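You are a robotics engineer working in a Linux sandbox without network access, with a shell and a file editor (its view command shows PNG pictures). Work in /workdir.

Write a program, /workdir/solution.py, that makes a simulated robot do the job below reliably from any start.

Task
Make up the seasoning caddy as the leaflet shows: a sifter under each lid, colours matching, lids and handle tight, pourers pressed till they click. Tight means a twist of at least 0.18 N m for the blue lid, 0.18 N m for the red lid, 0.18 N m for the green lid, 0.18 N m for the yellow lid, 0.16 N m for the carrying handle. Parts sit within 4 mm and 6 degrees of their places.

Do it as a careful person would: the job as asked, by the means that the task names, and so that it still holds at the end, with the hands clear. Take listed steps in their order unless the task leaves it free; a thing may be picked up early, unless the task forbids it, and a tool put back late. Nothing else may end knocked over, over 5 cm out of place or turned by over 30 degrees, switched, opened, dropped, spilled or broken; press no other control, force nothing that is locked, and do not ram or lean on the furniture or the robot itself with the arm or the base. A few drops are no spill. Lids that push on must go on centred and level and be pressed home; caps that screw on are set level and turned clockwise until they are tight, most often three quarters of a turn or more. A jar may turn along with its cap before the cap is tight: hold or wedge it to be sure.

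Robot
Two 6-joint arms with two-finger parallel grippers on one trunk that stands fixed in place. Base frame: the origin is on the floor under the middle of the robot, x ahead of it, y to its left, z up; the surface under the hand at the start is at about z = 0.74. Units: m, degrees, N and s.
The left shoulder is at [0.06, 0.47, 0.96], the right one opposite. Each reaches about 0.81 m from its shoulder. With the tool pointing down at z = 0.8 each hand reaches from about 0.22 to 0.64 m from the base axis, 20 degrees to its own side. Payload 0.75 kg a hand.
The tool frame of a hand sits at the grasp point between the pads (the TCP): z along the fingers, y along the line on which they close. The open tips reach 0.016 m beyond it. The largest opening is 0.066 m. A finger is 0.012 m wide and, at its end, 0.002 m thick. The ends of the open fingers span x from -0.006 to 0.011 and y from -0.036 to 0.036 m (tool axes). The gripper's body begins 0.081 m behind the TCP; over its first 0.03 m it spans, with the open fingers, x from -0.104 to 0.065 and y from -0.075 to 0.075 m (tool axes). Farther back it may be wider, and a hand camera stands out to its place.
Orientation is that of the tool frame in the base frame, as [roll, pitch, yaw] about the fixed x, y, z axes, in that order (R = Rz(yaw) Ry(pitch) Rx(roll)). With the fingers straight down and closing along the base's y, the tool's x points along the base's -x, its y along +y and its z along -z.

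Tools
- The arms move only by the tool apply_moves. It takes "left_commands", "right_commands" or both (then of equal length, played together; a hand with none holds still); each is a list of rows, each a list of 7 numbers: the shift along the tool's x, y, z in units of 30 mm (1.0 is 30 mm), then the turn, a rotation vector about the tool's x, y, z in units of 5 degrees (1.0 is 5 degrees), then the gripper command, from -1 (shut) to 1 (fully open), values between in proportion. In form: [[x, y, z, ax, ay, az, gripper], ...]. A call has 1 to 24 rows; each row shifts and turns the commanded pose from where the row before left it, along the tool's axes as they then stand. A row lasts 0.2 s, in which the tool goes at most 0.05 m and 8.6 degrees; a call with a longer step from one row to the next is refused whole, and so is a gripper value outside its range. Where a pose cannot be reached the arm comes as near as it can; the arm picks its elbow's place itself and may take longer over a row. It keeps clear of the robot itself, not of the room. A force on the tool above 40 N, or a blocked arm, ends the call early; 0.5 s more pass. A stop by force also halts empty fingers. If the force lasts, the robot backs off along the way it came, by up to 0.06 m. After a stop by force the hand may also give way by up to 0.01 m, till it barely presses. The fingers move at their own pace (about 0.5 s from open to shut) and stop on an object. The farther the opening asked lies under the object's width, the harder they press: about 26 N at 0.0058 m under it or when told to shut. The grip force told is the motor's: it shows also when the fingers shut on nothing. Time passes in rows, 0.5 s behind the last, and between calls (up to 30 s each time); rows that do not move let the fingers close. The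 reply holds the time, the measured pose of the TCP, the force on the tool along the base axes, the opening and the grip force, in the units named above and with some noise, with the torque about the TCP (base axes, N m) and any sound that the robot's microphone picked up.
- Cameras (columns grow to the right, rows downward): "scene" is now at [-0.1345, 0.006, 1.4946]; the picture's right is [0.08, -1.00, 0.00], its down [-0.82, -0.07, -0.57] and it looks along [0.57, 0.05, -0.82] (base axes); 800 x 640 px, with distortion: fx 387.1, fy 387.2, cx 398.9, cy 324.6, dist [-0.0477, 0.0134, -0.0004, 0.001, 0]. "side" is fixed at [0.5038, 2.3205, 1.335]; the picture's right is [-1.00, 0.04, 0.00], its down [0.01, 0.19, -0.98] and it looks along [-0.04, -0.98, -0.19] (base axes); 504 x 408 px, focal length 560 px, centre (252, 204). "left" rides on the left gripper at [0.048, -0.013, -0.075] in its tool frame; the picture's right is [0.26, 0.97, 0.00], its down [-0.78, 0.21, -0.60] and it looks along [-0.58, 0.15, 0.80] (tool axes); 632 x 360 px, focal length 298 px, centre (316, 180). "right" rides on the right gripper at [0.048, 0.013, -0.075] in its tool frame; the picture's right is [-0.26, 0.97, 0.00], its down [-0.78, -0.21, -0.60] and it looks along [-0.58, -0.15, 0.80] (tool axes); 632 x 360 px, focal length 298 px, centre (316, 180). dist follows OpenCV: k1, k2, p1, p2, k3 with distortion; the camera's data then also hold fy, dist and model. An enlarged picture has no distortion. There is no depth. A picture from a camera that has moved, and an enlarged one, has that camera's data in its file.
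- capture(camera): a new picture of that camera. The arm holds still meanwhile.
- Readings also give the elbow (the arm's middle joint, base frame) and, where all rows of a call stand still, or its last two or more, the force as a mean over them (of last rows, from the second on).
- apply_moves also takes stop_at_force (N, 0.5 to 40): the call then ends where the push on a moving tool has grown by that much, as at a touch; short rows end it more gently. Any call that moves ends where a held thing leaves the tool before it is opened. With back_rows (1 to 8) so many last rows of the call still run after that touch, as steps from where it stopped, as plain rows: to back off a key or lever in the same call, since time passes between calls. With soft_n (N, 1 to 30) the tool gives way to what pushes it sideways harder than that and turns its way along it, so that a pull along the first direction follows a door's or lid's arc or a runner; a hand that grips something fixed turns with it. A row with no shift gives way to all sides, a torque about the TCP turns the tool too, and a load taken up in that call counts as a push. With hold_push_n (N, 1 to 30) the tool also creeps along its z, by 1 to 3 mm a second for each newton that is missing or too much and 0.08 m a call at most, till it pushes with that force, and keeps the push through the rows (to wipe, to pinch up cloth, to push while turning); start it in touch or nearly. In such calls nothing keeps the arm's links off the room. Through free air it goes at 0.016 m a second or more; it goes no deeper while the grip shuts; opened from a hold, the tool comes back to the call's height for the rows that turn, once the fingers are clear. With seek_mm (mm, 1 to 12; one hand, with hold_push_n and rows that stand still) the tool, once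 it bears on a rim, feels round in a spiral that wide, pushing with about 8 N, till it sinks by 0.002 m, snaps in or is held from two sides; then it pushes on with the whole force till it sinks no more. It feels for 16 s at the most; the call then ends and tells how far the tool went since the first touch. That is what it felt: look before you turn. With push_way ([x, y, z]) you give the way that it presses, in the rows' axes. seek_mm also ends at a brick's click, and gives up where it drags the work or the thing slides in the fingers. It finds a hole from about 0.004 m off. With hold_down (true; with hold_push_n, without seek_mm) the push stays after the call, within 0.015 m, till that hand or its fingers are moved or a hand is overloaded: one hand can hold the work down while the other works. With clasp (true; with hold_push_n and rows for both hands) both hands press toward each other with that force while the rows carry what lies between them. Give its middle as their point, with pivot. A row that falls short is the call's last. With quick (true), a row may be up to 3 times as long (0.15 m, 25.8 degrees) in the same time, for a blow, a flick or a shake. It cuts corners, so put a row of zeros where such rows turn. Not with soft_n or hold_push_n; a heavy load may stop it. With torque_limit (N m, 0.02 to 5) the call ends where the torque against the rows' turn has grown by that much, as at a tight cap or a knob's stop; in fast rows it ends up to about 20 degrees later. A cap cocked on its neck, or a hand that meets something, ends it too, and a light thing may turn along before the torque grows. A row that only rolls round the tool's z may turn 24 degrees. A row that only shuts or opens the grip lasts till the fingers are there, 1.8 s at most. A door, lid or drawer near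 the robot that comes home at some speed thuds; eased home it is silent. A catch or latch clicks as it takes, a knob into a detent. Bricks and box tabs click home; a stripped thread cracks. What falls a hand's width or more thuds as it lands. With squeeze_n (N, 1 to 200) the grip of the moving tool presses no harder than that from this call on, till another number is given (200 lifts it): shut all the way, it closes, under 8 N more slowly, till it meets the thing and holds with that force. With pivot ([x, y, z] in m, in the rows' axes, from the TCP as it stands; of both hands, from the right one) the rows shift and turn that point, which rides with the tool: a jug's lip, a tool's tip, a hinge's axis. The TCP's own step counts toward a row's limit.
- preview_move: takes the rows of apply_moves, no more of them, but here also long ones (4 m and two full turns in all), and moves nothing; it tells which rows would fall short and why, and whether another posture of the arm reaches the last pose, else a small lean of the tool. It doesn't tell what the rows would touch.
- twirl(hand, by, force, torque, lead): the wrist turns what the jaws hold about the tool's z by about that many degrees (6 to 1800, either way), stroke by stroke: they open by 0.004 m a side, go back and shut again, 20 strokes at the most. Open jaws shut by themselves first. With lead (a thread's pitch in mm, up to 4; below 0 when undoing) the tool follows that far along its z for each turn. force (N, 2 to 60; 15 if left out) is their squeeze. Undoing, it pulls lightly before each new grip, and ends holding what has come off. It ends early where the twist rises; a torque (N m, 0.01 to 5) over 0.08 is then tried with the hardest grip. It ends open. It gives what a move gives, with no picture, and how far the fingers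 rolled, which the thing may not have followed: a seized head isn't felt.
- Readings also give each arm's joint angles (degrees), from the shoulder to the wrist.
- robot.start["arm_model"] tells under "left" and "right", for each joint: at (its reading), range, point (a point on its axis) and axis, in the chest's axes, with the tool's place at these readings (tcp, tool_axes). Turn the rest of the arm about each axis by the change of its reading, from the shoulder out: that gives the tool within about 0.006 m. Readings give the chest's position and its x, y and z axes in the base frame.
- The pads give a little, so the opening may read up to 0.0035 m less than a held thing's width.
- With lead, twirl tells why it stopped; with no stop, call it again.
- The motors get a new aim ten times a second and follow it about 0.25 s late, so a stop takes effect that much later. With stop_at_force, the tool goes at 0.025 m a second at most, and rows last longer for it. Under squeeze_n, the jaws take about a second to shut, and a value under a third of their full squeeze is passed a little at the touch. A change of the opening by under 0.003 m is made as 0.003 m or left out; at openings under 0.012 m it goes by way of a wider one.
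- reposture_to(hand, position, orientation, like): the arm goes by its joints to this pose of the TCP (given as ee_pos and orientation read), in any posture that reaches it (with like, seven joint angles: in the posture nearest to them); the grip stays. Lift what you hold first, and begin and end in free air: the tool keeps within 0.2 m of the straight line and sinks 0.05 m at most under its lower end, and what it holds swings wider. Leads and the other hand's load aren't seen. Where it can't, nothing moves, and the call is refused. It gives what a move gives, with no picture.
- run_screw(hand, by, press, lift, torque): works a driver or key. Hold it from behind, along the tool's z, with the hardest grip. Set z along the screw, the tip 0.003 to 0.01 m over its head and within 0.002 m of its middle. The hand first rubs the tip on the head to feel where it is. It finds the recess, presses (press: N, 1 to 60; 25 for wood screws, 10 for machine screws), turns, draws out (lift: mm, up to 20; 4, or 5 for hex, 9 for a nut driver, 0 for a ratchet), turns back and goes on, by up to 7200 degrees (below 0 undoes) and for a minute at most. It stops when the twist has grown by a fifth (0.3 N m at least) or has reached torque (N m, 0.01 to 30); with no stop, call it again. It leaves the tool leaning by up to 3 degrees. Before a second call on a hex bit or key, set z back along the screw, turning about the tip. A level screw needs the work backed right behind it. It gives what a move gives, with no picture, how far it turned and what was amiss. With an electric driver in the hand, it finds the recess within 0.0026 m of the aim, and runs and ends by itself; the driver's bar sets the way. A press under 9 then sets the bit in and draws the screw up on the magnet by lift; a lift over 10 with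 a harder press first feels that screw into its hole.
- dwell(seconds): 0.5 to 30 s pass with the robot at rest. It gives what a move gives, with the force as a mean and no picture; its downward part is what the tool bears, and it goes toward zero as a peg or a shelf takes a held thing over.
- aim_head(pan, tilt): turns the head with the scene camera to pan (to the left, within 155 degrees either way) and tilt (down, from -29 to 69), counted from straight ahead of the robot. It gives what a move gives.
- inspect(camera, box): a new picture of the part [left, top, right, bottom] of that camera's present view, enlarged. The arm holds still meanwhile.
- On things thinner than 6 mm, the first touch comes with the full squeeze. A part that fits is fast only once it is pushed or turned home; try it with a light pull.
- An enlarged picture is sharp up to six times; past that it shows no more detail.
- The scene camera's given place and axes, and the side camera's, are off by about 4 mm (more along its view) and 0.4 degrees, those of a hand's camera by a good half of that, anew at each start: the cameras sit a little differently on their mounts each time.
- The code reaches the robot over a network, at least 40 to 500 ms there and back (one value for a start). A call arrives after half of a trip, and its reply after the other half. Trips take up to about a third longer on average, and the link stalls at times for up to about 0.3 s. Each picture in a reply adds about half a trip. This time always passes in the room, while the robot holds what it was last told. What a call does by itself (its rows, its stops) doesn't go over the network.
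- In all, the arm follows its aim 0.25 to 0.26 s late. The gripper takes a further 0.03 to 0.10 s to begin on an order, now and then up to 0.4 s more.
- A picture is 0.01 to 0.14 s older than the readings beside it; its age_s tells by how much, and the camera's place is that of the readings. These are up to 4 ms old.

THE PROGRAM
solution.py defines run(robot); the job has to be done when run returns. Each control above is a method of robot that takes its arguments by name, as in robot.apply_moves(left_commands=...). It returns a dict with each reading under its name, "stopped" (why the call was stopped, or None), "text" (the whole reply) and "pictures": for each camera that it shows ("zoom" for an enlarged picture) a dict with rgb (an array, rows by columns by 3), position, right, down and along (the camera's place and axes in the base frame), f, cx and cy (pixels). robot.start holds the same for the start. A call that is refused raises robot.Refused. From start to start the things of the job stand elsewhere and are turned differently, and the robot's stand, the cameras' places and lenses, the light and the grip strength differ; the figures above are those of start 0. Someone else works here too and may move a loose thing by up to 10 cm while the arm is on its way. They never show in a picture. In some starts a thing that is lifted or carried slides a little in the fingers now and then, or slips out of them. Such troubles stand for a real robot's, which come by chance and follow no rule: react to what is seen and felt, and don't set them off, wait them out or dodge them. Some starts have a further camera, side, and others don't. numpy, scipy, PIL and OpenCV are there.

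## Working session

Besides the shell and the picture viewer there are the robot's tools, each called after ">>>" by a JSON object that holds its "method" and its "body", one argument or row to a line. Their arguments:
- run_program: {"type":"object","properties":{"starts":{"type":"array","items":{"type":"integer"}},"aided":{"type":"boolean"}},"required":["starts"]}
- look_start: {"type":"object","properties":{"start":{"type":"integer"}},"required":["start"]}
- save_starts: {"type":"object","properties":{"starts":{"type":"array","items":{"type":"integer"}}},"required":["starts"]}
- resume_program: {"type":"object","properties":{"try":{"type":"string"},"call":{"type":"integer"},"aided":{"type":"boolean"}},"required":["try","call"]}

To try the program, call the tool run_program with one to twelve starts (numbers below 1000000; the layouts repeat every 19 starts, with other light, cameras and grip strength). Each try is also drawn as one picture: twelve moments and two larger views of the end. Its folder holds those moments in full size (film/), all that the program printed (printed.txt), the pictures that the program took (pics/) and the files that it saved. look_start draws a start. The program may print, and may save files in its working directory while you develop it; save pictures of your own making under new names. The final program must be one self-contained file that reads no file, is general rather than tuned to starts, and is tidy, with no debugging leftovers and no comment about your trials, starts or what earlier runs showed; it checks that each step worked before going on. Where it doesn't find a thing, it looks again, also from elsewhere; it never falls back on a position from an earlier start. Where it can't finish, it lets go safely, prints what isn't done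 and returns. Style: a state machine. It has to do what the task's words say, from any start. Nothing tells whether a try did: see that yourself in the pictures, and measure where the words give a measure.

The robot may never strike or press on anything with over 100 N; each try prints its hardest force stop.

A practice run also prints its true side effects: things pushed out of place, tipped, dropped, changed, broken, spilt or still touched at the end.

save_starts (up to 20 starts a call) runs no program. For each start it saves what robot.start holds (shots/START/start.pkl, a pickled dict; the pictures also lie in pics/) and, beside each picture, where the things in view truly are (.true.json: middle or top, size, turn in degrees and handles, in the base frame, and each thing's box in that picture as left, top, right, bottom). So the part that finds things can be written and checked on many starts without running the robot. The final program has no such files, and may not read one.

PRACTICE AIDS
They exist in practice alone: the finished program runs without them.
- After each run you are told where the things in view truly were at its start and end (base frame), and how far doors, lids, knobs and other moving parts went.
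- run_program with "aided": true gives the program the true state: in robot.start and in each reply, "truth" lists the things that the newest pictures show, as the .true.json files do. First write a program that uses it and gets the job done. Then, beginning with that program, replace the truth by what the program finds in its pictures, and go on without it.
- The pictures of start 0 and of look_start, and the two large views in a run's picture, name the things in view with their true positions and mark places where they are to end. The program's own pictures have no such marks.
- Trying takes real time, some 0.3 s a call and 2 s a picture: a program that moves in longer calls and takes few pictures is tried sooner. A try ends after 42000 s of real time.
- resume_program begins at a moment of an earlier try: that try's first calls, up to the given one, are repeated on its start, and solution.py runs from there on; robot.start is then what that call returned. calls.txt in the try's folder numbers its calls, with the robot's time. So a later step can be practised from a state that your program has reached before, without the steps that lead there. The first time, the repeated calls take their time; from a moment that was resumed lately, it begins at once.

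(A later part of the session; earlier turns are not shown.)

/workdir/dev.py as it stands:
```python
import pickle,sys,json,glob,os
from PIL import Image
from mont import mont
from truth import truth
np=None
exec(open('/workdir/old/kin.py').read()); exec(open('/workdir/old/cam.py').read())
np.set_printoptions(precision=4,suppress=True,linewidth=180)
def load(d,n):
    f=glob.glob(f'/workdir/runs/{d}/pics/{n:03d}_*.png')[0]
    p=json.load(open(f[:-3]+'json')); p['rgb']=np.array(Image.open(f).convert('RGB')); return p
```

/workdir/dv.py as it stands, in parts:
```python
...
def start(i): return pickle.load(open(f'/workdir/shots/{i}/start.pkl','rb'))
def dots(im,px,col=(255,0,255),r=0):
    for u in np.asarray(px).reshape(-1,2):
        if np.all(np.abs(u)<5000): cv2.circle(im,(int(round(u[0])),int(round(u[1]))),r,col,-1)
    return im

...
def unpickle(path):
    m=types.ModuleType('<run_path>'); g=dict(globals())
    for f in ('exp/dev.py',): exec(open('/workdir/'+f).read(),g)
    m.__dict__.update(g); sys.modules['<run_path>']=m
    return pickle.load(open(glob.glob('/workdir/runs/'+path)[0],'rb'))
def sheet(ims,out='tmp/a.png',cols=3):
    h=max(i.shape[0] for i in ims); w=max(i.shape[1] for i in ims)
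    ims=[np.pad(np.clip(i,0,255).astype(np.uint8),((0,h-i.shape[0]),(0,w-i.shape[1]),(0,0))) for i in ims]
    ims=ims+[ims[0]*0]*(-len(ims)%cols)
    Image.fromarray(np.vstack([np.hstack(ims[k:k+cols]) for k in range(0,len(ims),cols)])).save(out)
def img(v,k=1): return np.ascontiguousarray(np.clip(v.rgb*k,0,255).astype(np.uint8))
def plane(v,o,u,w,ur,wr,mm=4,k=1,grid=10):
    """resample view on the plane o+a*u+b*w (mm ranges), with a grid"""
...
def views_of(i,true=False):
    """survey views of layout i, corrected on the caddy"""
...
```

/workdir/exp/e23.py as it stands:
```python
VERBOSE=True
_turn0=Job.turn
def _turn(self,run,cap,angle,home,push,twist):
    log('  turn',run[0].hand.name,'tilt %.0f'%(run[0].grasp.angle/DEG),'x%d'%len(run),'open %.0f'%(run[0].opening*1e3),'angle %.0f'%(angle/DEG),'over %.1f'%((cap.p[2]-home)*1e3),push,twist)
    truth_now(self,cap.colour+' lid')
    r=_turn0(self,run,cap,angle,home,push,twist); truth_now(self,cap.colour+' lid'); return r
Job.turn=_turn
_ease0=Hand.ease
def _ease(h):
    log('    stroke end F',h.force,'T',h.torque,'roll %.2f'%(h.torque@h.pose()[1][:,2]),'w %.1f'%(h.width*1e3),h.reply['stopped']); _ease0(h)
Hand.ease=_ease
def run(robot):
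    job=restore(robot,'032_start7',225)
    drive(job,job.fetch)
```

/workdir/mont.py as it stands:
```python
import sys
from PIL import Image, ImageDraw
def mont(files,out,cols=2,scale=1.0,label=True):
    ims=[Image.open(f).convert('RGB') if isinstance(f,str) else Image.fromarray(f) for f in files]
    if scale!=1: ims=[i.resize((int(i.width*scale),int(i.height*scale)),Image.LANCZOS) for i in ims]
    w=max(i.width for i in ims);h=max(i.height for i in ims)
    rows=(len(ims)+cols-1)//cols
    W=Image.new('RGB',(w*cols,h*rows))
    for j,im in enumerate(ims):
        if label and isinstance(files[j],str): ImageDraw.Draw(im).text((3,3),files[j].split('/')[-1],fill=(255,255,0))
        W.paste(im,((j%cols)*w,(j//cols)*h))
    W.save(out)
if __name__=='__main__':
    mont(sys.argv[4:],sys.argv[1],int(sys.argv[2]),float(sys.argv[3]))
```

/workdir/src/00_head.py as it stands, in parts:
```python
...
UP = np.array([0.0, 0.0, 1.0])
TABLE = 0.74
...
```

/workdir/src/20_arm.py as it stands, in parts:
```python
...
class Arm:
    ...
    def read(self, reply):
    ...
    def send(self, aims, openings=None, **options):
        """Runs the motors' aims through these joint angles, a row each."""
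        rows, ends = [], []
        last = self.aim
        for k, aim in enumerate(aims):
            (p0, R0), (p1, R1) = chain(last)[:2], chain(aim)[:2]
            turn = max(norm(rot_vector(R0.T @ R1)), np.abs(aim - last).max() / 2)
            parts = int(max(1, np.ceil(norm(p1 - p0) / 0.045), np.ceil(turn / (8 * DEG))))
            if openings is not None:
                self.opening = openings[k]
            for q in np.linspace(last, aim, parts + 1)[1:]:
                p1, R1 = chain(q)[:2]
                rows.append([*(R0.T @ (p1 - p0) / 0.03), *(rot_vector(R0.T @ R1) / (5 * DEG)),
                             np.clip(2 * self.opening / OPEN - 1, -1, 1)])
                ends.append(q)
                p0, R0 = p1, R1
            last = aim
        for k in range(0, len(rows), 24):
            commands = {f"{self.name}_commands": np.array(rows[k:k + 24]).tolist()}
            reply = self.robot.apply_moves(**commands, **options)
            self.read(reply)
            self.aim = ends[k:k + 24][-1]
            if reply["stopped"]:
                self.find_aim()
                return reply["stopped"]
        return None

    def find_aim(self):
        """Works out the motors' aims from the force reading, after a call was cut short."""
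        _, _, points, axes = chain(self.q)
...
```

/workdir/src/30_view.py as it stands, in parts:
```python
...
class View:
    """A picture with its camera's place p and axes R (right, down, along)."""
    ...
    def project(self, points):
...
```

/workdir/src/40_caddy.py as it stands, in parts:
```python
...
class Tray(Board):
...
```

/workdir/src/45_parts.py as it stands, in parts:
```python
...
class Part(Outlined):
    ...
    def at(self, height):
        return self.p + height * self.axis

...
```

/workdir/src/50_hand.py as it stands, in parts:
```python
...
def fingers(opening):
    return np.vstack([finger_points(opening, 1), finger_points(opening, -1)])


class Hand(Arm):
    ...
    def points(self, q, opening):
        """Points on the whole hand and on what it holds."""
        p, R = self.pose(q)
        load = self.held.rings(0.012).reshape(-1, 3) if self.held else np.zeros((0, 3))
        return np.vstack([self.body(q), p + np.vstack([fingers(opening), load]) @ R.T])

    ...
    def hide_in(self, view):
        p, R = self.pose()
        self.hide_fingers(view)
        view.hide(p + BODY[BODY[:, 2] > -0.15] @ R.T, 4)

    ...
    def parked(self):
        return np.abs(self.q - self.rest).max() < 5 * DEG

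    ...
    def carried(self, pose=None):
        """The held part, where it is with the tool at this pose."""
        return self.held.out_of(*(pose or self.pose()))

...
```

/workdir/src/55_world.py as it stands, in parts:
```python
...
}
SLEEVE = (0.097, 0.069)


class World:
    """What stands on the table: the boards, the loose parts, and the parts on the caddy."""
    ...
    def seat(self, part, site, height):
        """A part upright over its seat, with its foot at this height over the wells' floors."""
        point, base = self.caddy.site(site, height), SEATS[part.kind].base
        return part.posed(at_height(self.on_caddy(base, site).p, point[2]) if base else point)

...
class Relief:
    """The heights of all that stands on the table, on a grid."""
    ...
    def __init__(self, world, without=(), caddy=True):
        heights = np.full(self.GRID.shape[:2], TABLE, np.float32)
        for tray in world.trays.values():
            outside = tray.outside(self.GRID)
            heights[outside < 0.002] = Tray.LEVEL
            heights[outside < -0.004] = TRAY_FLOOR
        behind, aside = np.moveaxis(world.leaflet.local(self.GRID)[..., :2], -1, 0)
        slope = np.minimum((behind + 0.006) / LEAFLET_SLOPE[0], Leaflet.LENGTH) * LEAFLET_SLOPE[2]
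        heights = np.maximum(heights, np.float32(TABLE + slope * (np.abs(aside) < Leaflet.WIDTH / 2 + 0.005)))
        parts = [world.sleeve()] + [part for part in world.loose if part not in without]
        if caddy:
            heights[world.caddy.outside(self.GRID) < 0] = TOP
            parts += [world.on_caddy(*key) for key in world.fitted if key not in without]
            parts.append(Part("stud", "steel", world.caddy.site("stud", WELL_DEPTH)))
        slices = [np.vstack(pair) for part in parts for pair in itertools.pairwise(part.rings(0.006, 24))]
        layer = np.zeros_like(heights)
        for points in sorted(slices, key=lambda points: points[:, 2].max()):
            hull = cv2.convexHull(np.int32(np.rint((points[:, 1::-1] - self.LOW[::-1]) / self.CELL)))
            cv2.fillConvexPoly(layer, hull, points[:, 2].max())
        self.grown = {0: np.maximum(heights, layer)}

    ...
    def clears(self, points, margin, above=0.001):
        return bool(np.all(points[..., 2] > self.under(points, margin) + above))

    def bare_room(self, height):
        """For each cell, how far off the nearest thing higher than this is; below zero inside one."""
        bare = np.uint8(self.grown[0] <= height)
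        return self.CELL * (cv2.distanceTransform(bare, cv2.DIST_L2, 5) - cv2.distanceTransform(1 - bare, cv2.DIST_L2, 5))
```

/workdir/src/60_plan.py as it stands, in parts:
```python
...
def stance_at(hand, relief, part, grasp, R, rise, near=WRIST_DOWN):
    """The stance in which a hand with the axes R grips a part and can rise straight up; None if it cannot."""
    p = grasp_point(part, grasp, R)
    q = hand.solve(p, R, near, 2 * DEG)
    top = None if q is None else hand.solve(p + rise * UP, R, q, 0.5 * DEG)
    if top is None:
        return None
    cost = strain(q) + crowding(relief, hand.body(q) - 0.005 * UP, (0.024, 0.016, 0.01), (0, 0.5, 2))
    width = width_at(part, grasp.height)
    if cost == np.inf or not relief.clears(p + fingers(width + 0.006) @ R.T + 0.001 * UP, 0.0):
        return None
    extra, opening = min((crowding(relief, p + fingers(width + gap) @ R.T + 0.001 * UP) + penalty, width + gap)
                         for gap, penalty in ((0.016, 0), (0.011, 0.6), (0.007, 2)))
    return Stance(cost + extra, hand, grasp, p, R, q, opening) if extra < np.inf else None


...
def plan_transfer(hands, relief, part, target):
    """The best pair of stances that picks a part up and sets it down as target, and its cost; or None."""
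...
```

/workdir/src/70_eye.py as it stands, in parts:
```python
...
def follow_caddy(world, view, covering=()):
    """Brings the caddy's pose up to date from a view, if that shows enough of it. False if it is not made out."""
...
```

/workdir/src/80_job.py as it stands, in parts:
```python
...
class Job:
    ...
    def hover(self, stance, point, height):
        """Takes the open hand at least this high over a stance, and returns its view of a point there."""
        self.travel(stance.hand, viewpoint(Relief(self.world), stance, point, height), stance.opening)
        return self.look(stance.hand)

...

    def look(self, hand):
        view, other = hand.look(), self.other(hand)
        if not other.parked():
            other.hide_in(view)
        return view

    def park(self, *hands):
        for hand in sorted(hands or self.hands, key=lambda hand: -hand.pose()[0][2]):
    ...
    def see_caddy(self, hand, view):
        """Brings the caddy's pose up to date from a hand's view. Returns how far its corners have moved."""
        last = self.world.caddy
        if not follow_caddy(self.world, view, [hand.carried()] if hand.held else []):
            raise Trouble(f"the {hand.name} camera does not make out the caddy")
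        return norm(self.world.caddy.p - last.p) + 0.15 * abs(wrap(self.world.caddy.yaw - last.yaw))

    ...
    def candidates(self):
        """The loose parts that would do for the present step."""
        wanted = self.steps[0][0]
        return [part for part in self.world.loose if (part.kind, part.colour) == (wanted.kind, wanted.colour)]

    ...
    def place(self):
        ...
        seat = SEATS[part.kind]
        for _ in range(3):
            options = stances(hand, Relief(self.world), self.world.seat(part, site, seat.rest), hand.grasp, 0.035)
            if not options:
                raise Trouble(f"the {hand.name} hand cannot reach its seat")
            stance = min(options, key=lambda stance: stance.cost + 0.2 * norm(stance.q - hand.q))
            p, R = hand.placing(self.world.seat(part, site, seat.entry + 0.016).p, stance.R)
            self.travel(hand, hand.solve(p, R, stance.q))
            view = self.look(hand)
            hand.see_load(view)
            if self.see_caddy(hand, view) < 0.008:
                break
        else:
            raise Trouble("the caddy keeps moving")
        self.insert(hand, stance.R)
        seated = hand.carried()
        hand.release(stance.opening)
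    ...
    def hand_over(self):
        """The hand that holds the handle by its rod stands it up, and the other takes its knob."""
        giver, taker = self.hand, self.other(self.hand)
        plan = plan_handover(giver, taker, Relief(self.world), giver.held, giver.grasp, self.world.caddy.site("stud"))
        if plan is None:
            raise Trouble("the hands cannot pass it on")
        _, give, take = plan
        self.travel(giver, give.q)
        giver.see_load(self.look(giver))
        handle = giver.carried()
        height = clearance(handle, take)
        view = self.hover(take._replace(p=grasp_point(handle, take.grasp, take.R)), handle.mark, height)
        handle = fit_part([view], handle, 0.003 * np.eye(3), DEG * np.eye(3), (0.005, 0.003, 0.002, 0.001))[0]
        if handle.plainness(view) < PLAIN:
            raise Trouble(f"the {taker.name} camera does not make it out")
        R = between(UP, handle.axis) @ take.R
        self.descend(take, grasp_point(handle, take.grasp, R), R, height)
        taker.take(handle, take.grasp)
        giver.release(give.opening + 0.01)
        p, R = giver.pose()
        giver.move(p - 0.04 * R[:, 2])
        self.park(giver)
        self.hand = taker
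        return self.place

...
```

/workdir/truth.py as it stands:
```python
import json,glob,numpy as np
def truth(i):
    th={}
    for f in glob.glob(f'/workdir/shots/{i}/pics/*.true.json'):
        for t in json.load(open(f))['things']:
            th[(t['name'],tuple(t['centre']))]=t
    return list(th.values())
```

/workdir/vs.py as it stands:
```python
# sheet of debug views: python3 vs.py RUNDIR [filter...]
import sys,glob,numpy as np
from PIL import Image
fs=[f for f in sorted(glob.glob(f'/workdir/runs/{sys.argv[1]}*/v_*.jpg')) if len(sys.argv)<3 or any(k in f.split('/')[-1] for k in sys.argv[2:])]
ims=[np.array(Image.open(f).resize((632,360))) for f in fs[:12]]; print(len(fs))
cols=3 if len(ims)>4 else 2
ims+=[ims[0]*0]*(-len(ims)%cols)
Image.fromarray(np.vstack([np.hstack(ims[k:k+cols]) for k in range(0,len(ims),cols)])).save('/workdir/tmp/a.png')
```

>>> {"method": "resume_program", "body": {
  "try": "032_start7",
  "call": 225,
  "aided": true
}}

```text
start 7: the program ran to its end; ended at 400 s after 8 calls; force stops 0; side effects: caddy second is still touched; caddy sifter1 is still touched; picture: runs/033_start7/film.png
truly, at the start (base frame, m): bamboo caddy middle [0.496, 0.026, 0.761], turned 75.0 degrees; salt jar middle [0.535, 0.276, 0.779], turned -168.0 degrees; sifter middle [0.343, -0.161, 0.745], turned -121.0 degrees; chilli jar middle [0.448, 0.425, 0.779], turned -90.0 degrees; sifter middle [0.422, -0.295, 0.749], turned 136.0 degrees; pepper jar middle [0.457, 0.335, 0.779], turned 171.0 degrees; sifter middle [0.645, -0.308, 0.749], turned -98.0 degrees; cumin jar middle [0.538, 0.425, 0.779], turned -90.0 degrees; sifter middle [0.481, -0.249, 0.749], turned -89.0 degrees; soy cruet middle [0.628, 0.34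, 0.796], turned -90.0 degrees; vinegar cruet middle [0.608, 0.418, 0.796], turned -142.0 degrees; toothpick holder middle [0.604, 0.274, 0.774], turned -71.0 degrees; blue lid middle [0.538, -0.215, 0.755], turned -90.0 degrees; red lid middle [0.623, -0.385, 0.755], turned -90.0 degrees; green lid middle [0.525, -0.401, 0.755], turned 106.0 degrees; yellow lid middle [0.56, -0.284, 0.755], turned 12.0 degrees
truly, at the end (base frame, m): bamboo caddy middle [0.43, 0.077, 0.761], turned -4.0 degrees; salt jar middle [0.32, 0.046, 0.787], turned 152.0 degrees; sifter middle [0.394, 0.042, 0.821], turned -111.0 degrees; chilli jar middle [0.393, 0.042, 0.787], turned -140.0 degrees; sifter middle [0.422, -0.296, 0.749], turned 136.0 degrees; pepper jar middle [0.465, 0.036, 0.787], turned 150.0 degrees; sifter middle [0.464, 0.036, 0.821], turned -19.0 degrees; cumin jar middle [0.536, 0.031, 0.787], turned -120.0 degrees; sifter middle [0.321, 0.046, 0.821], turned -61.0 degrees; soy cruet middle [0.628, 0.34, 0.796], turned -90.0 degrees; vinegar cruet middle [0.608, 0.418, 0.796], turned -142.0 degrees; toothpick holder middle [0.604, 0.274, 0.774], turned -71.0 degrees; blue lid middle [0.54, -0.215, 0.756], turned -90.0 degrees; red lid middle [0.626, -0.385, 0.756], turned -90.0 degrees; green lid middle [0.528, -0.401, 0.756], turned 106.0 degrees; yellow lid middle [0.562, -0.284, 0.756], turned 12.0 degrees
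sifter on the yellow jar: the right hand's fingers stopped at 39.5 mm, not 37.4
```

```bash
cd /workdir && python3 - <<'E'
p='src/60_plan.py'; s=open(p).read()
s=s.replace('''    if cost == np.inf or not relief.clears(p + fingers(width + 0.006) @ R.T + 0.001 * UP, 0.0):''','''    if cost == np.inf or relief.rim_between(part.at(grasp.height), p + fingers(width + 0.016) @ R.T):''')
open(p,'w').write(s)
p='src/55_world.py'; s=open(p).read()
s=s.replace("heights[outside < 0.002] = Tray.LEVEL","heights[outside < 0] = Tray.LEVEL")
s=s.replace('''        for tray in world.trays.values():
            outside = tray.outside(self.GRID)''','''        self.trays = list(world.trays.values())
        for tray in self.trays:
            outside = tray.outside(self.GRID)''')
s=s.replace('''    def bare_room(self''','''    def rim_between(self, point, points):
        """Whether a tray's rim stands between a point and any of these points."""
        low = points[points[:, 2] < Tray.LEVEL + 0.002]
        return any(np.any((tray.outside(low) < 0) != (tray.outside(point) < 0)) for tray in self.trays)

    def bare_room(self''')
open(p,'w').write(s)
E
python3 build.py exp/dev.py exp/e23.py; cat > t9.py <<'E'
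from dv import *
job=unpickle('032_start7/ck_225.pkl'); w=job.world; part=job.candidates()[0]; wanted,site=job.steps[0]
t=plan_transfer(job.hands,Relief(w,[part]),part,w.seat(wanted,site,.064))
print(t and (t[0],t[1].cost,t[1].grasp,t[1].R,t[2].cost))
E
python3 t9.py
```

```text
(np.float64(4.334324611305649), np.float64(2.914691455543711), Grasp(height=0.007, overlap=0.0035, angle=0.6981317007977318), array([[ 0.77, -0.  , -0.64],
       [-0.  , -1.  ,  0.  ],
       [-0.64,  0.  , -0.77]]), np.float64(0.81914534243424))
```

>>> {"method": "resume_program", "body": {
  "try": "032_start7",
  "call": 225,
  "aided": true
}}

```text
start 7: the program ran to its end; ended at 625 s after 116 calls; force stops 0; side effects: caddy jar0 is still touched; picture: runs/034_start7/film.png
truly, at the start (base frame, m): bamboo caddy middle [0.496, 0.026, 0.761], turned 75.0 degrees; salt jar middle [0.535, 0.276, 0.779], turned -168.0 degrees; sifter middle [0.343, -0.161, 0.745], turned -121.0 degrees; chilli jar middle [0.448, 0.425, 0.779], turned -90.0 degrees; sifter middle [0.422, -0.295, 0.749], turned 136.0 degrees; pepper jar middle [0.457, 0.335, 0.779], turned 171.0 degrees; sifter middle [0.645, -0.308, 0.749], turned -98.0 degrees; cumin jar middle [0.538, 0.425, 0.779], turned -90.0 degrees; sifter middle [0.481, -0.249, 0.749], turned -89.0 degrees; soy cruet middle [0.628, 0.34, 0.796], turned -90.0 degrees; vinegar cruet middle [0.608, 0.418, 0.796], turned -142.0 degrees; toothpick holder middle [0.604, 0.274, 0.774], turned -71.0 degrees; blue lid middle [0.538, -0.215, 0.755], turned -90.0 degrees; red lid middle [0.623, -0.385, 0.755], turned -90.0 degrees; green lid middle [0.525, -0.401, 0.755], turned 106.0 degrees; yellow lid middle [0.56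, -0.284, 0.755], turned 12.0 degrees
truly, at the end (base frame, m): bamboo caddy middle [0.431, 0.081, 0.761], turned -5.0 degrees; salt jar middle [0.318, 0.054, 0.787], turned -114.0 degrees; sifter middle [0.393, 0.047, 0.821], turned -112.0 degrees; chilli jar middle [0.393, 0.046, 0.787], turned -141.0 degrees; sifter middle [0.535, 0.032, 0.821], turned 4.0 degrees; pepper jar middle [0.464, 0.039, 0.787], turned 148.0 degrees; sifter middle [0.464, 0.039, 0.821], turned -21.0 degrees; cumin jar middle [0.535, 0.032, 0.787], turned -121.0 degrees; sifter middle [0.318, 0.054, 0.821], turned 35.0 degrees; soy cruet middle [0.628, 0.34, 0.796], turned -90.0 degrees; vinegar cruet middle [0.608, 0.418, 0.796], turned -142.0 degrees; toothpick holder middle [0.604, 0.274, 0.774], turned -71.0 degrees; blue lid middle [0.318, 0.054, 0.819], turned 5.0 degrees; red lid middle [0.623, -0.385, 0.755], turned -90.0 degrees; green lid middle [0.525, -0.401, 0.755], turned 106.0 degrees; yellow lid middle [0.56, -0.284, 0.755], turned 12.0 degrees
sifter on the yellow jar: done
blue lid: the blue lid is not seen on its seat
```

```bash
cd /workdir && cat runs/034_start7/dev.log | cut -c1-150 | grep -v checkpoint | head -90
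```

```text
[228 393s]   refind sifter [ 2.06 -0.9  -0.25] turn 0 plain 1.00
[230 395s]     move right err [0.34 0.11 0.65] F [-10.   -3.5   3.5] 
[231 397s]     move right err [1.26 0.66 1.13] F [-7.3 -2.1  4.4] 
[232 398s]     move right err [-0.94 -0.42  0.22] F [-6.3 -2.6  3.2] 
[233 398s]     move right err [-0.48 -0.53 -0.22] F [ 4.2  2.3 -6. ] 
[238 410s]   load sifter shift [-0.19 -0.13 -0.27] axis [-0.26 -0.    0.22] plain 0.70 w 36.5 
[239 412s]     move right err [ 0.01  0.04 -0.07] F [1.4 1.8 2.7] foot z 77.9
[240 412s]   load sifter shift [-0.03 -0.02  0.04] axis [ 0.01 -0.02 -0.01] plain 0.66 w 36.5 
[241 413s]     move right err [-0.65  1.07  1.37] F [5.  5.7 1.6] foot z 75.4
[242 414s]     move right err [-0.42  0.97  1.35] F [2.7 4.1 0.7] foot z 75.4
[243 414s]     move right err [ 0.16 -0.1  -0.04] F [3.7 3.8 0.5] foot z 74.0
[244 416s]     move right err [ 0.92 -0.45  1.57] F [-4.7 -4.6  5. ] foot z 63.6
[248 420s]   seated sifter [ 0.44 -0.09 -0.72] [-0.28  0.22] plain 1.00
[252 429s]   caddy scene True [0.55 0.15 0.11] [434.85  77.36  -3.26]
[255 438s]   refind blue lid [ 0.72 -0.52 -0.17] turn 0 plain 0.70
[257 440s]     move right err [-0.14 -0.27 -0.09] F [-0.1 -0.2  3.1] 
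[258 442s]     move right err [ 0.35 -0.48 -0.75] F [-10.6  -5.    2.7] 
[262 449s]   load blue lid shift [-0.63  0.16  0.01] axis [-0.14 -0.15  0.02] plain 0.53 w 45.4 
[262 449s]   caddy hand True [-0.16 -1.8   0.09] [434.7   75.56  -3.17]
[263 450s]     move right err [-0.01 -0.75 -1.65] F [ 7.  15.4 -2.1] foot z 80.4
[264 450s]   load blue lid shift [ 0.06  0.02 -0.06] axis [-0.41  0.02  0.07] plain 0.52 w 45.4 
[265 452s]     move right err [ 0.45  0.26 -0.08] F [ 6.6 14.7 -2.7] foot z 77.9
[266 454s]     move right err [0.08 0.41 2.42] F [-2.3 -3.4  6.1] foot z 60.4
[270 457s]   caddy hand True [0.19 2.17 0.02] [434.65  77.16  -3.19]
[270 457s]   seated blue lid [ 0.43 -0.94 -0.17] [ 0.21 -0.01] plain 0.64
[275 475s]   seated blue lid [0.65 0.02 0.15] [-0.03 -0.16] plain 0.84
[277 477s]     move left err [ 0.5  -0.88  2.24] F [ 0.4 -1.8  3.8] 
[278 478s]     move left err [0.57 0.02 1.04] F [ 1.6 -1.   2.4] 
[278 478s]   turn left tilt 0 x45 open 63 angle 930 over 6.5 9.0 None
[279 478s]    truth blue lid [0.321, 0.045, 0.824] -80.0 0
[282 491s]     stroke end F [ 3.3 -6.2  8.4] T [-0.15  0.17  0.19] roll -0.19 w 45.6 None
[289 515s]     stroke end F [ 1.2 -5.1  5.7] T [-0.45  0.02  0.14] roll -0.14 w 45.1 None
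[296 540s]     stroke end F [-1.2 -0.6  5.4] T [-0.29 -0.15  0.19] roll -0.19 w 45.8 None
[299 542s]    truth blue lid [0.319, 0.049, 0.818] 12.0 0
[304 559s]   seated blue lid [-1.98  2.56  0.65] [ 0.02 -0.25] plain 0.80
[309 579s]   seated blue lid [ 0.33  0.91 -0.83] [-0.28  0.43] plain 1.00
[311 583s]     move right err [0.54 1.74 0.86] F [ -1.  -10.    4.6] 
[312 584s] TEXT ['the right wrist leant on something, up to 5 N']
[312 584s]     move right err [ 0.76  4.02 19.39] F [ -1.8 -12.3   7.6] 
[313 585s] TEXT ['the right wrist leant on something, up to 5 N']
[313 585s]     move right err [ 0.87  4.26 19.28] F [ -0.4 -12.    5.2] 
[314 587s] TEXT ['the right wrist leant on something, up to 5 N']
[314 587s]     move right err [ 0.74  4.17 19.08] F [-0.8 -6.7  6. ] 
[315 588s] TEXT ['the right wrist leant on something, up to 6 N']
[315 588s]     move right err [ 0.87  5.99 19.1 ] F [-0.1 -1.1  3.6] 
[316 589s] TEXT ['the right wrist leant on something, up to 6 N']
[316 589s]     move right err [ 0.79  4.61 19.07] F [-0.5 -4.6  5.2] 
[317 591s] TEXT ['the right wrist leant on something, up to 7 N']
[318 597s] TEXT ['the right wrist leant on something, up to 9 N']
[319 600s] TEXT ['the right wrist leant on something, up to 9 N']
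[320 600s]   seated blue lid [-0.5   3.   -0.46] [0.04 0.15] plain 0.42
[321 602s] TEXT ['the right wrist leant on something, up to 9 N']
[322 603s] TEXT ['the right wrist leant on something, up to 9 N']
[322 603s]     move left err [1.16 0.13 2.5 ] F [ 0.8 -2.2  4.2] 
[323 604s] TEXT ['the right wrist leant on something, up to 9 N']
[323 604s]     move left err [ 2.54 -0.53  3.87] F [ 3.5 -1.9  7.1] 
[324 605s] TEXT ['the right wrist leant on something, up to 10 N']
[324 605s]     move left err [ 2.85 -0.14  3.69] F [-3.7  3.8  7.6] 
[325 606s] TEXT ['the right wrist leant on something, up to 10 N']
[325 606s]     move left err [ 3.04 -0.13  3.18] F [-4.6  5.7  6.7] 
[326 607s] TEXT ['the right wrist leant on something, up to 10 N']
[326 607s]     move left err [ 3.13 -0.24  3.1 ] F [ 2.4 -1.4  7.5] 
[327 608s] TEXT ['the right wrist leant on something, up to 11 N']
[327 608s]     move left err [ 3.14 -0.13  2.87] F [-0.9  2.1  8.3] 
[327 608s]   turn left tilt 30 x5 open 63 angle 180 over -0.6 0.0 0.25
[328 608s]    truth blue lid [0.319, 0.053, 0.818] 12.0 0
[329 610s] TEXT ['the right wrist leant on something, up to 11 N']
[330 612s] TEXT ['the right wrist leant on something, up to 10 N']
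[330 612s]     stroke end F [-8.2  9.6  1.9] T [-0.23 -0.08  0.91] roll -0.69 w 45.5 None
[331 613s] TEXT ['the right wrist leant on something, up to 5 N']
[332 614s] TEXT ['the right wrist leant on something, up to 7 N']
[333 616s] TEXT ['the right wrist leant on something, up to 9 N']
[334 618s] TEXT ['the right wrist leant on something, up to 9 N']
[335 620s] TEXT ['the right wrist leant on something, up to 6 N', 'stopped in row 4 (left hand): the torque grew by the amount asked; the commanded po
[335 620s]     stroke end F [ 10.8 -10.7   3.4] T [ 0.3   0.08 -0.54] roll 0.32 w 45.1 stopped in row 4 (left hand): the torque grew by the amount ask
[338 622s]    truth blue lid [0.318, 0.054, 0.819] 5.0 1
[341 624s]   seated blue lid the blue lid is not seen on its seat
[341 624s] TROUBLE tighten blue lid the blue lid is not seen on its seat
```

```bash
cd /workdir && python3 vs.py 034 _026 _027 _03; ls runs/034_start7/film
```

```text
8
00_381s.png
01_401s.png
02_426s.png
03_475s.png
04_479s.png
05_505s.png
06_535s.png
07_542s.png
08_576s.png
09_608s.png
10_622s.png
11_625s.png
```

View /workdir/tmp/a.png

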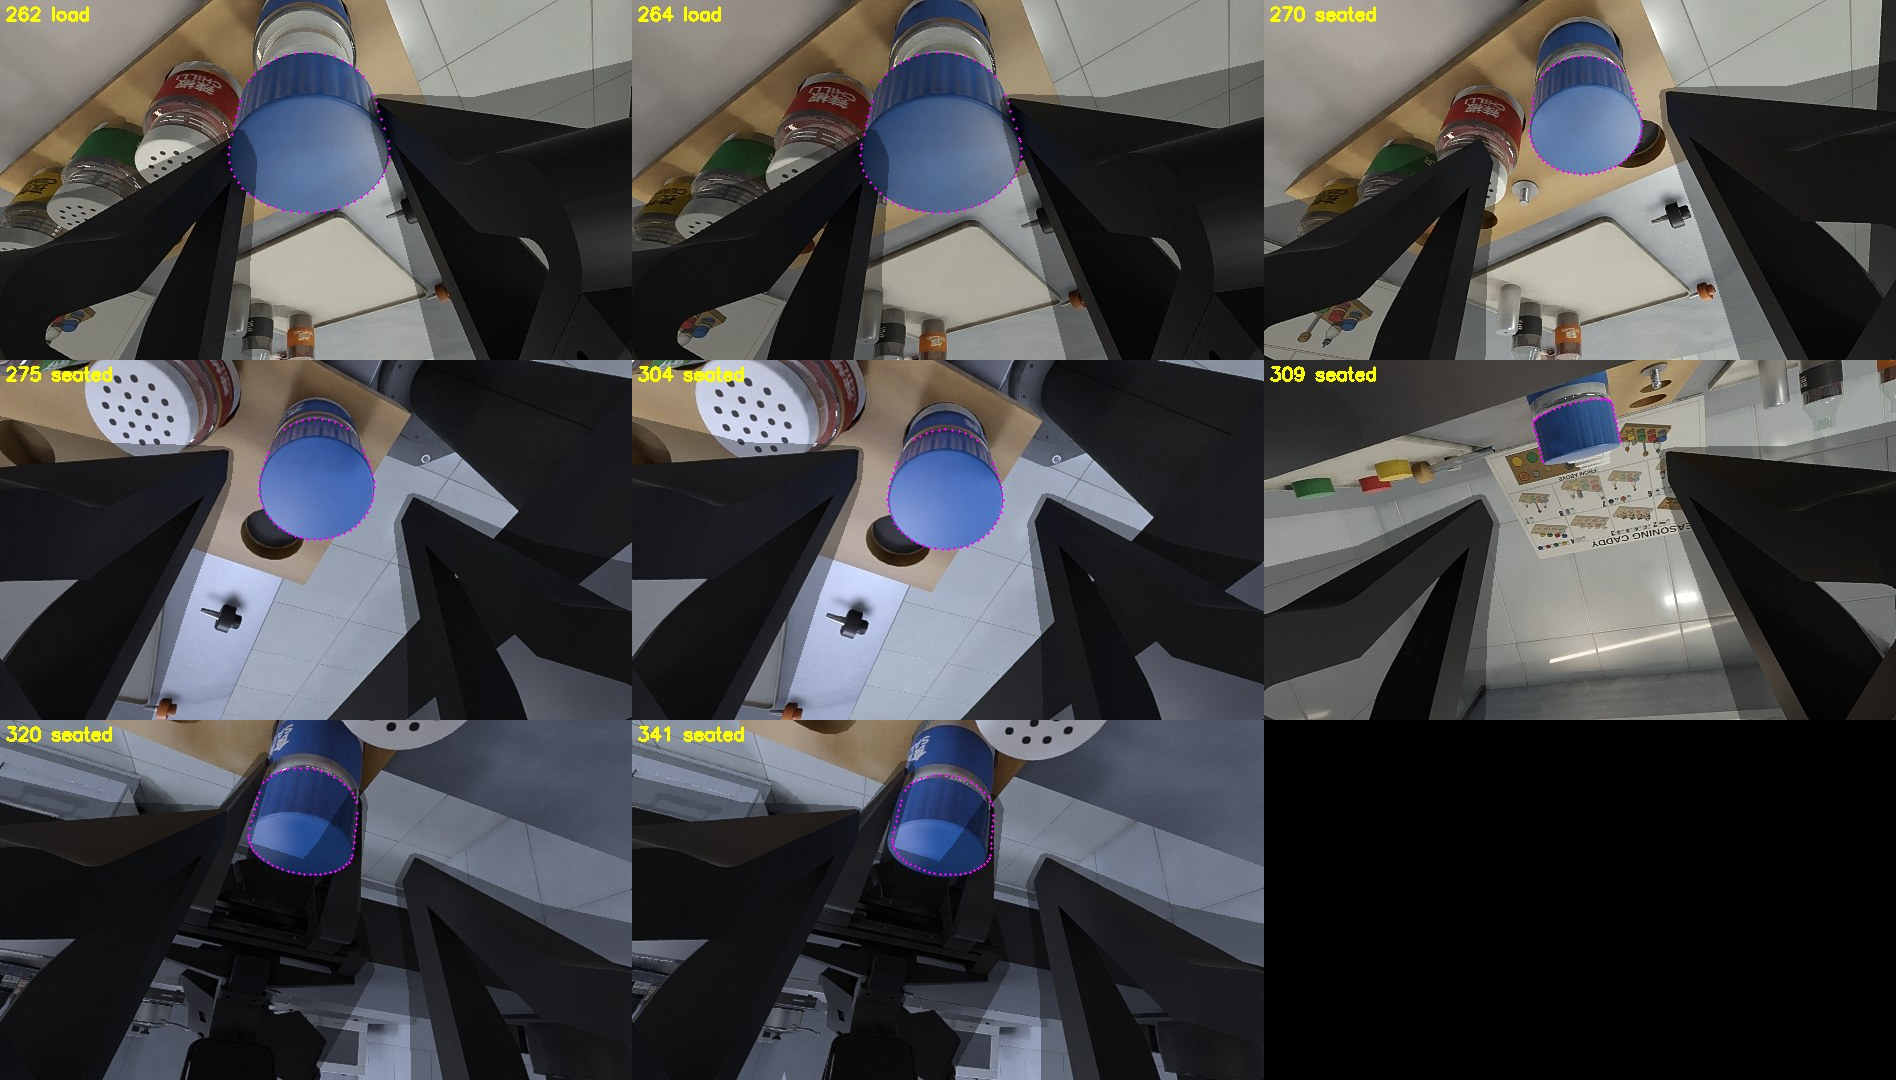

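View /workdir/runs/034_start7/film.png

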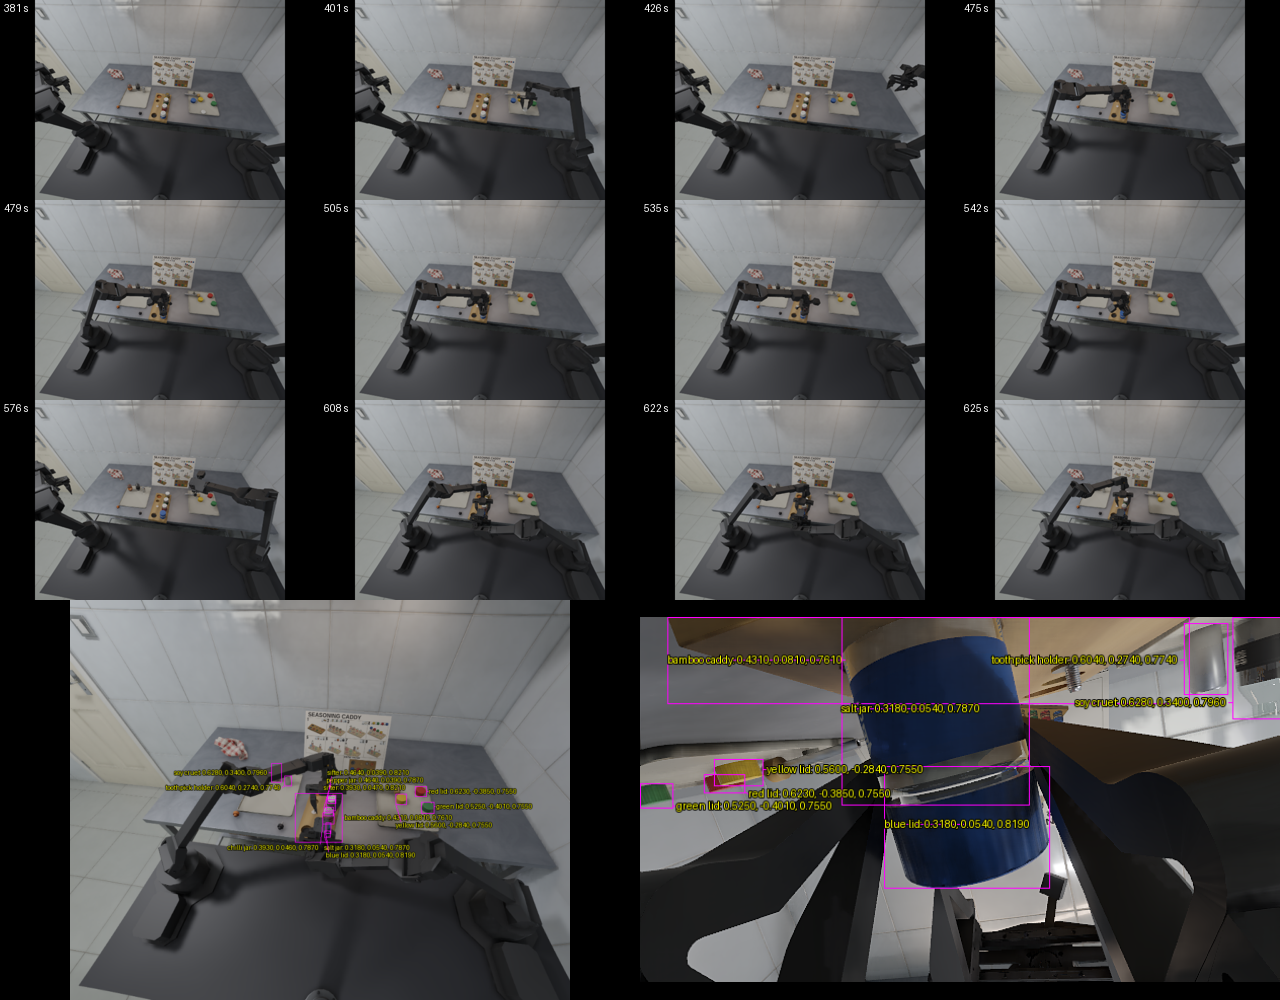

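```bash
cd /workdir && cat > t9.py <<'E'
from dv import *
s=start(0); print(s['pictures'].keys(), s['arm_model']['left']['point'][:2])
ims=[]
v=View(s['pictures']['side']); im=cv2.resize(img(v,1.3),None,fx=2,fy=2,interpolation=cv2.INTER_CUBIC)
for z in (.74,.78,.82,.86):
    for x in (-.2,-.1,0,.1,.2,.3): dots(im,2*v.project(np.array([[x,.6,z]])),(255,0,255),2)
ims.append(im)
V,cad,T,_=views_of(7); v=V['scene']
ims.append(plane(v,np.array([0,0,.833]),np.array([0,-1.,0]),np.array([1.,0,0]),(-800,800),(-100,400),mm=.63,k=1.5,grid=50))
sheet(ims,cols=2)
E
python3 t9.py
```

```text
dict_keys(['scene', 'right', 'left', 'side']) [[0.06, 0.47, -0.0481], [0.06, 0.47, 0.0]]
```

View /workdir/tmp/a.png

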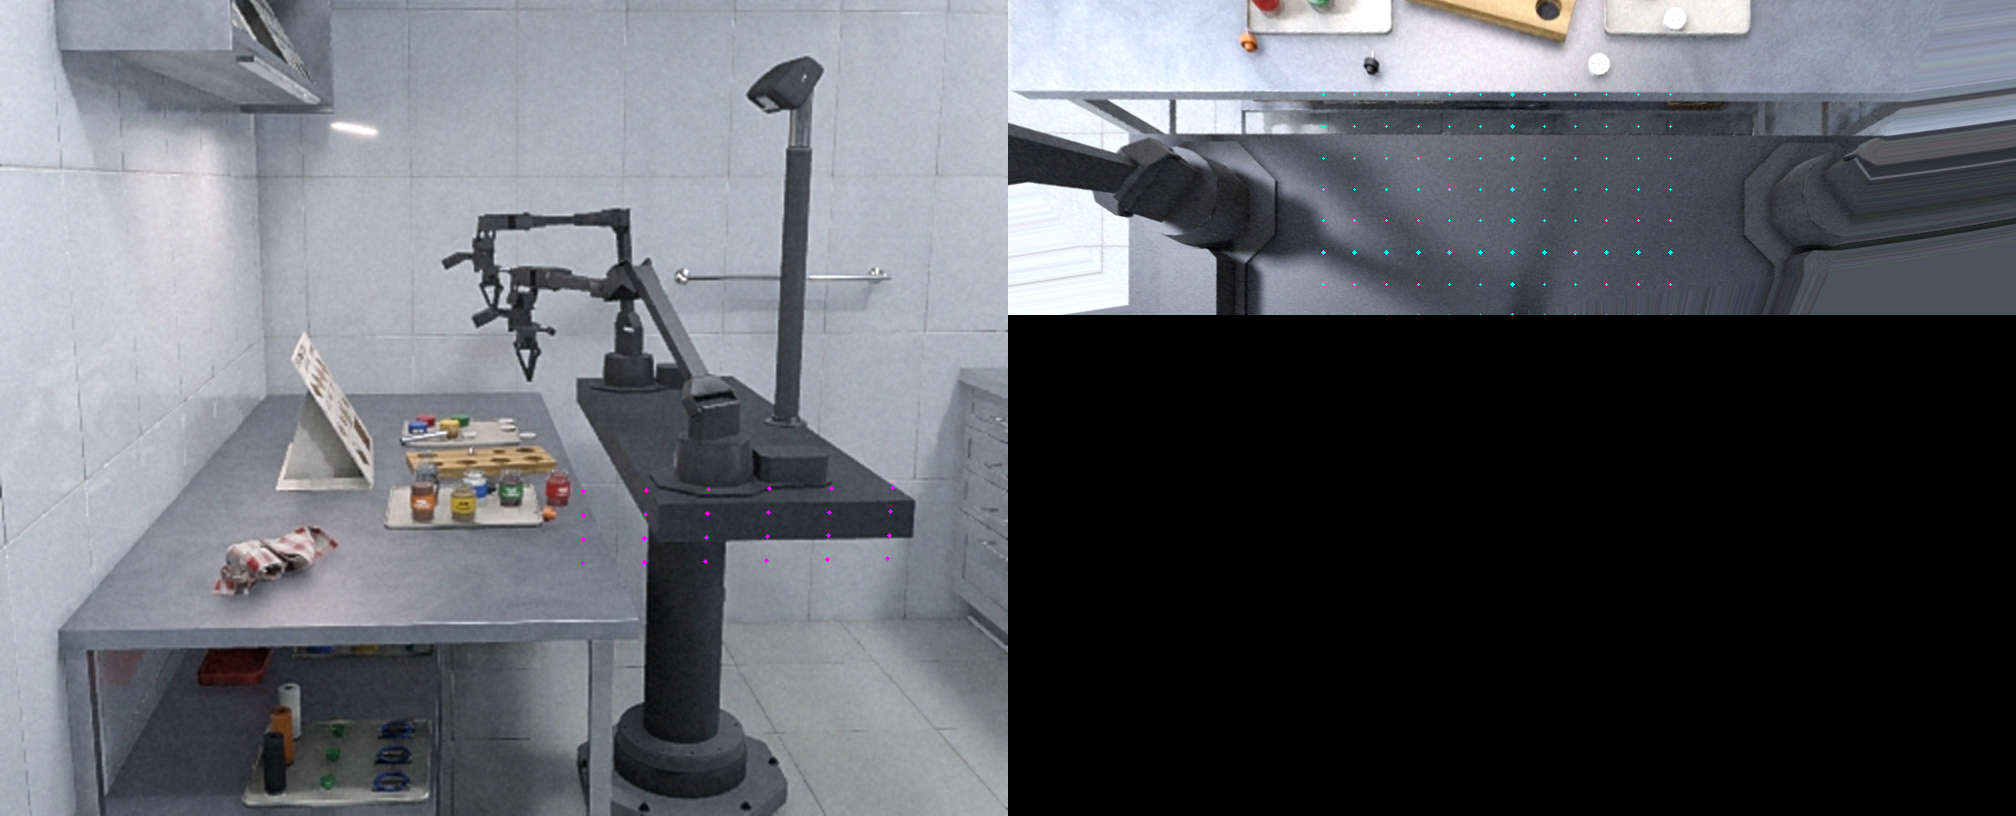

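```bash
cd /workdir && python3 - <<'E'
p='src/55_world.py'; s=open(p).read()
s=s.replace('''SLEEVE = (0.097, 0.069)
''','''SLEEVE = (0.097, 0.069)
# The plate that the arms stand on.
PLATE_FRONT, PLATE_TOP = 0.19, 0.836
''')
s=s.replace('''        heights = np.full(self.GRID.shape[:2], TABLE, np.float32)
''','''        heights = np.where(self.GRID[..., 0] < PLATE_FRONT, PLATE_TOP, TABLE).astype(np.float32)
''')
open(p,'w').write(s)
p='src/20_arm.py'; s=open(p).read()
s=s.replace('''                return reply["stopped"]
        return None
''','''                return reply["stopped"]
            if "leant on" in reply["text"]:
                return "it leant on something"
        return None
''')
open(p,'w').write(s)
p='src/80_job.py'; s=open(p).read()
s=s.replace('''    def look(self, hand):
        view, other = hand.look(), self.other(hand)
        if not other.parked():
            other.hide_in(view)
        return view

''','')
s=s.replace("self.look(stance.hand)","stance.hand.look()").replace("self.look(hand)","hand.look()").replace("self.look(giver)","giver.look()")
s=s.replace('''        last = self.world.caddy
        if not follow_caddy(self.world, view, [hand.carried()] if hand.held else []):''','''        last, other = self.world.caddy, self.other(hand)
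        if not follow_caddy(self.world, view, ([hand.carried()] if hand.held else []) + ([] if other.parked() else [other])):''')
open(p,'w').write(s)
E
cat t7.py; sed -n '/^def world_of/,$p' dv.py | head -40; sed -n '/^def fit_board/,/^def /p' src/40_caddy.py; sed -n '/def without/,/^def /p' src/30_view.py
```

```text
from dv import *
ims=[]; out={}
for i in range(19):
    w,hands=world_of(i); t0=time.time(); c0=w.caddy; full=[]
    print(i,'caddy',c0.state[:2].round(3),round(c0.yaw/DEG),'cost %.1f'%work_cost(w,*c0.state),end=' | ')
    for rnd in range(5):
        rel=Relief(w,caddy=False); path=plan_slide(w,rel)
        if path is None: break
        hand,pinch,n=plan_pinch(hands,rel,path)
        print(len(path),hand and hand.name,pinch and (pinch[0][0],pinch[1],round(pinch[2]/DEG)),n,end=' | ')
        if not hand: break
        full+=path[:n]; w.caddy=path[n-1]
    print('->',w.caddy.state[:2].round(3),round(w.caddy.yaw/DEG),'cost %.1f'%work_cost(w,*w.caddy.state),'edge %.3f'%w.edge.p[0])
    out[i]=w.caddy.state; w.caddy=c0; ims.append(cv2.resize(plot(w,full),None,fx=.7,fy=.7,interpolation=cv2.INTER_AREA))
sheet(ims,cols=4); pickle.dump(out,open('tmp/slid.pkl','wb'))
def world_of(i):
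    d=pickle.load(open('/workdir/tmp/worlds.pkl','rb'))[i]
    w=World(Caddy(*d['caddy'])); w.trays={k:Tray(*s) for k,s in d['trays'].items()}; w.leaflet=Leaflet(*d['leaflet']); w.edge=TableEdge(*d['edge'])
    w.loose=[Part(*p) for p in d['loose']]
    return w,[Hand(Fake(start(i)),n) for n in ('left','right')]
def plot(w,path=(),size=1.6):
    r=Relief(w); im=np.uint8(np.clip((r.grown[0]-.735)*2500,0,255))[:420,150:750][::-1,::-1]
    im=np.ascontiguousarray(cv2.cvtColor(im,cv2.COLOR_GRAY2RGB))
    T=lambda p: np.int32(np.stack([599-((p[...,1]+.9)/.002-150),419-p[...,0]/.002],-1))
    cv2.polylines(im,[T(np.array([w.edge.at(0,-.6),w.edge.at(0,.6)]))],False,(0,0,255),1)
    for k,c in enumerate(path):
        if k%4==0 or k==len(path)-1: cv2.polylines(im,[T(np.array([c.at(x,y) for x,y in((.15,.075),(-.15,.075),(-.15,-.075),(.15,-.075))]))],True,(255,0,0) if k==len(path)-1 else (0,160,0),1)
    if path: dots(im,T(np.array([path[-1].site(n) for n in SPICES])),(255,255,0),3)
    return im[:340]
def follows(run):
    f=open(glob.glob(f'/workdir/runs/{run}*/follow.pkl')[0],'rb'); L=[]
    while True:
        try: L.append(pickle.load(f))
        except EOFError: return L
def fit_board(view, board, reaches=(0.004, 0.002, 0.001)):
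    """Fits a board's pose to its edges in a view. Returns it, and the share of its edges in sight that fit."""
    for reach in reaches:
        pixels = max(2.0, reach * view.scale(board.p))
        points, found, normal, seen = board.trace(view, pixels)
        local, start, kind = board.local(points), board.state, type(board)

        def residual(x):
            return misfit(view, kind(*x).place(local), found, normal), (x - start) / [0.01, 0.01, 0.1]
        board = kind(*gauss_newton(residual, start, 2, max(0.5, pixels / 5))[0])
    return board, np.sum(np.abs(residual(board.state)[0]) < 1.2) / max(seen, len(board.EDGES) / 7)


def register(view, caddy, reaches=(0.008, 0.006, 0.004, 0.002, 0.001, 0.001)):
    def without(self, parts):
        """The same view with these parts, and what lies behind them, marked as unseen."""
        view = copy.copy(self)
        view.hidden = self.hidden.copy()
        for part in parts:
            part.hide_in(view)
        return view

    def hide(self, points, grow=0):
        """Marks what lies behind the convex hull of these points as unseen."""
        points = points[(points - self.p) @ self.R[:, 2] > 0.01]
        if len(points) < 3:
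            return
        pixels = np.clip(self.project(points), -5000, 5000).astype(np.int32)
        hull = cv2.convexHull(pixels)
        cv2.fillConvexPoly(self.hidden, hull, 1.0)
        if grow:
            cv2.polylines(self.hidden, [hull], True, 1.0, 2 * int(grow) + 1)


def sample(image, pixels):
```

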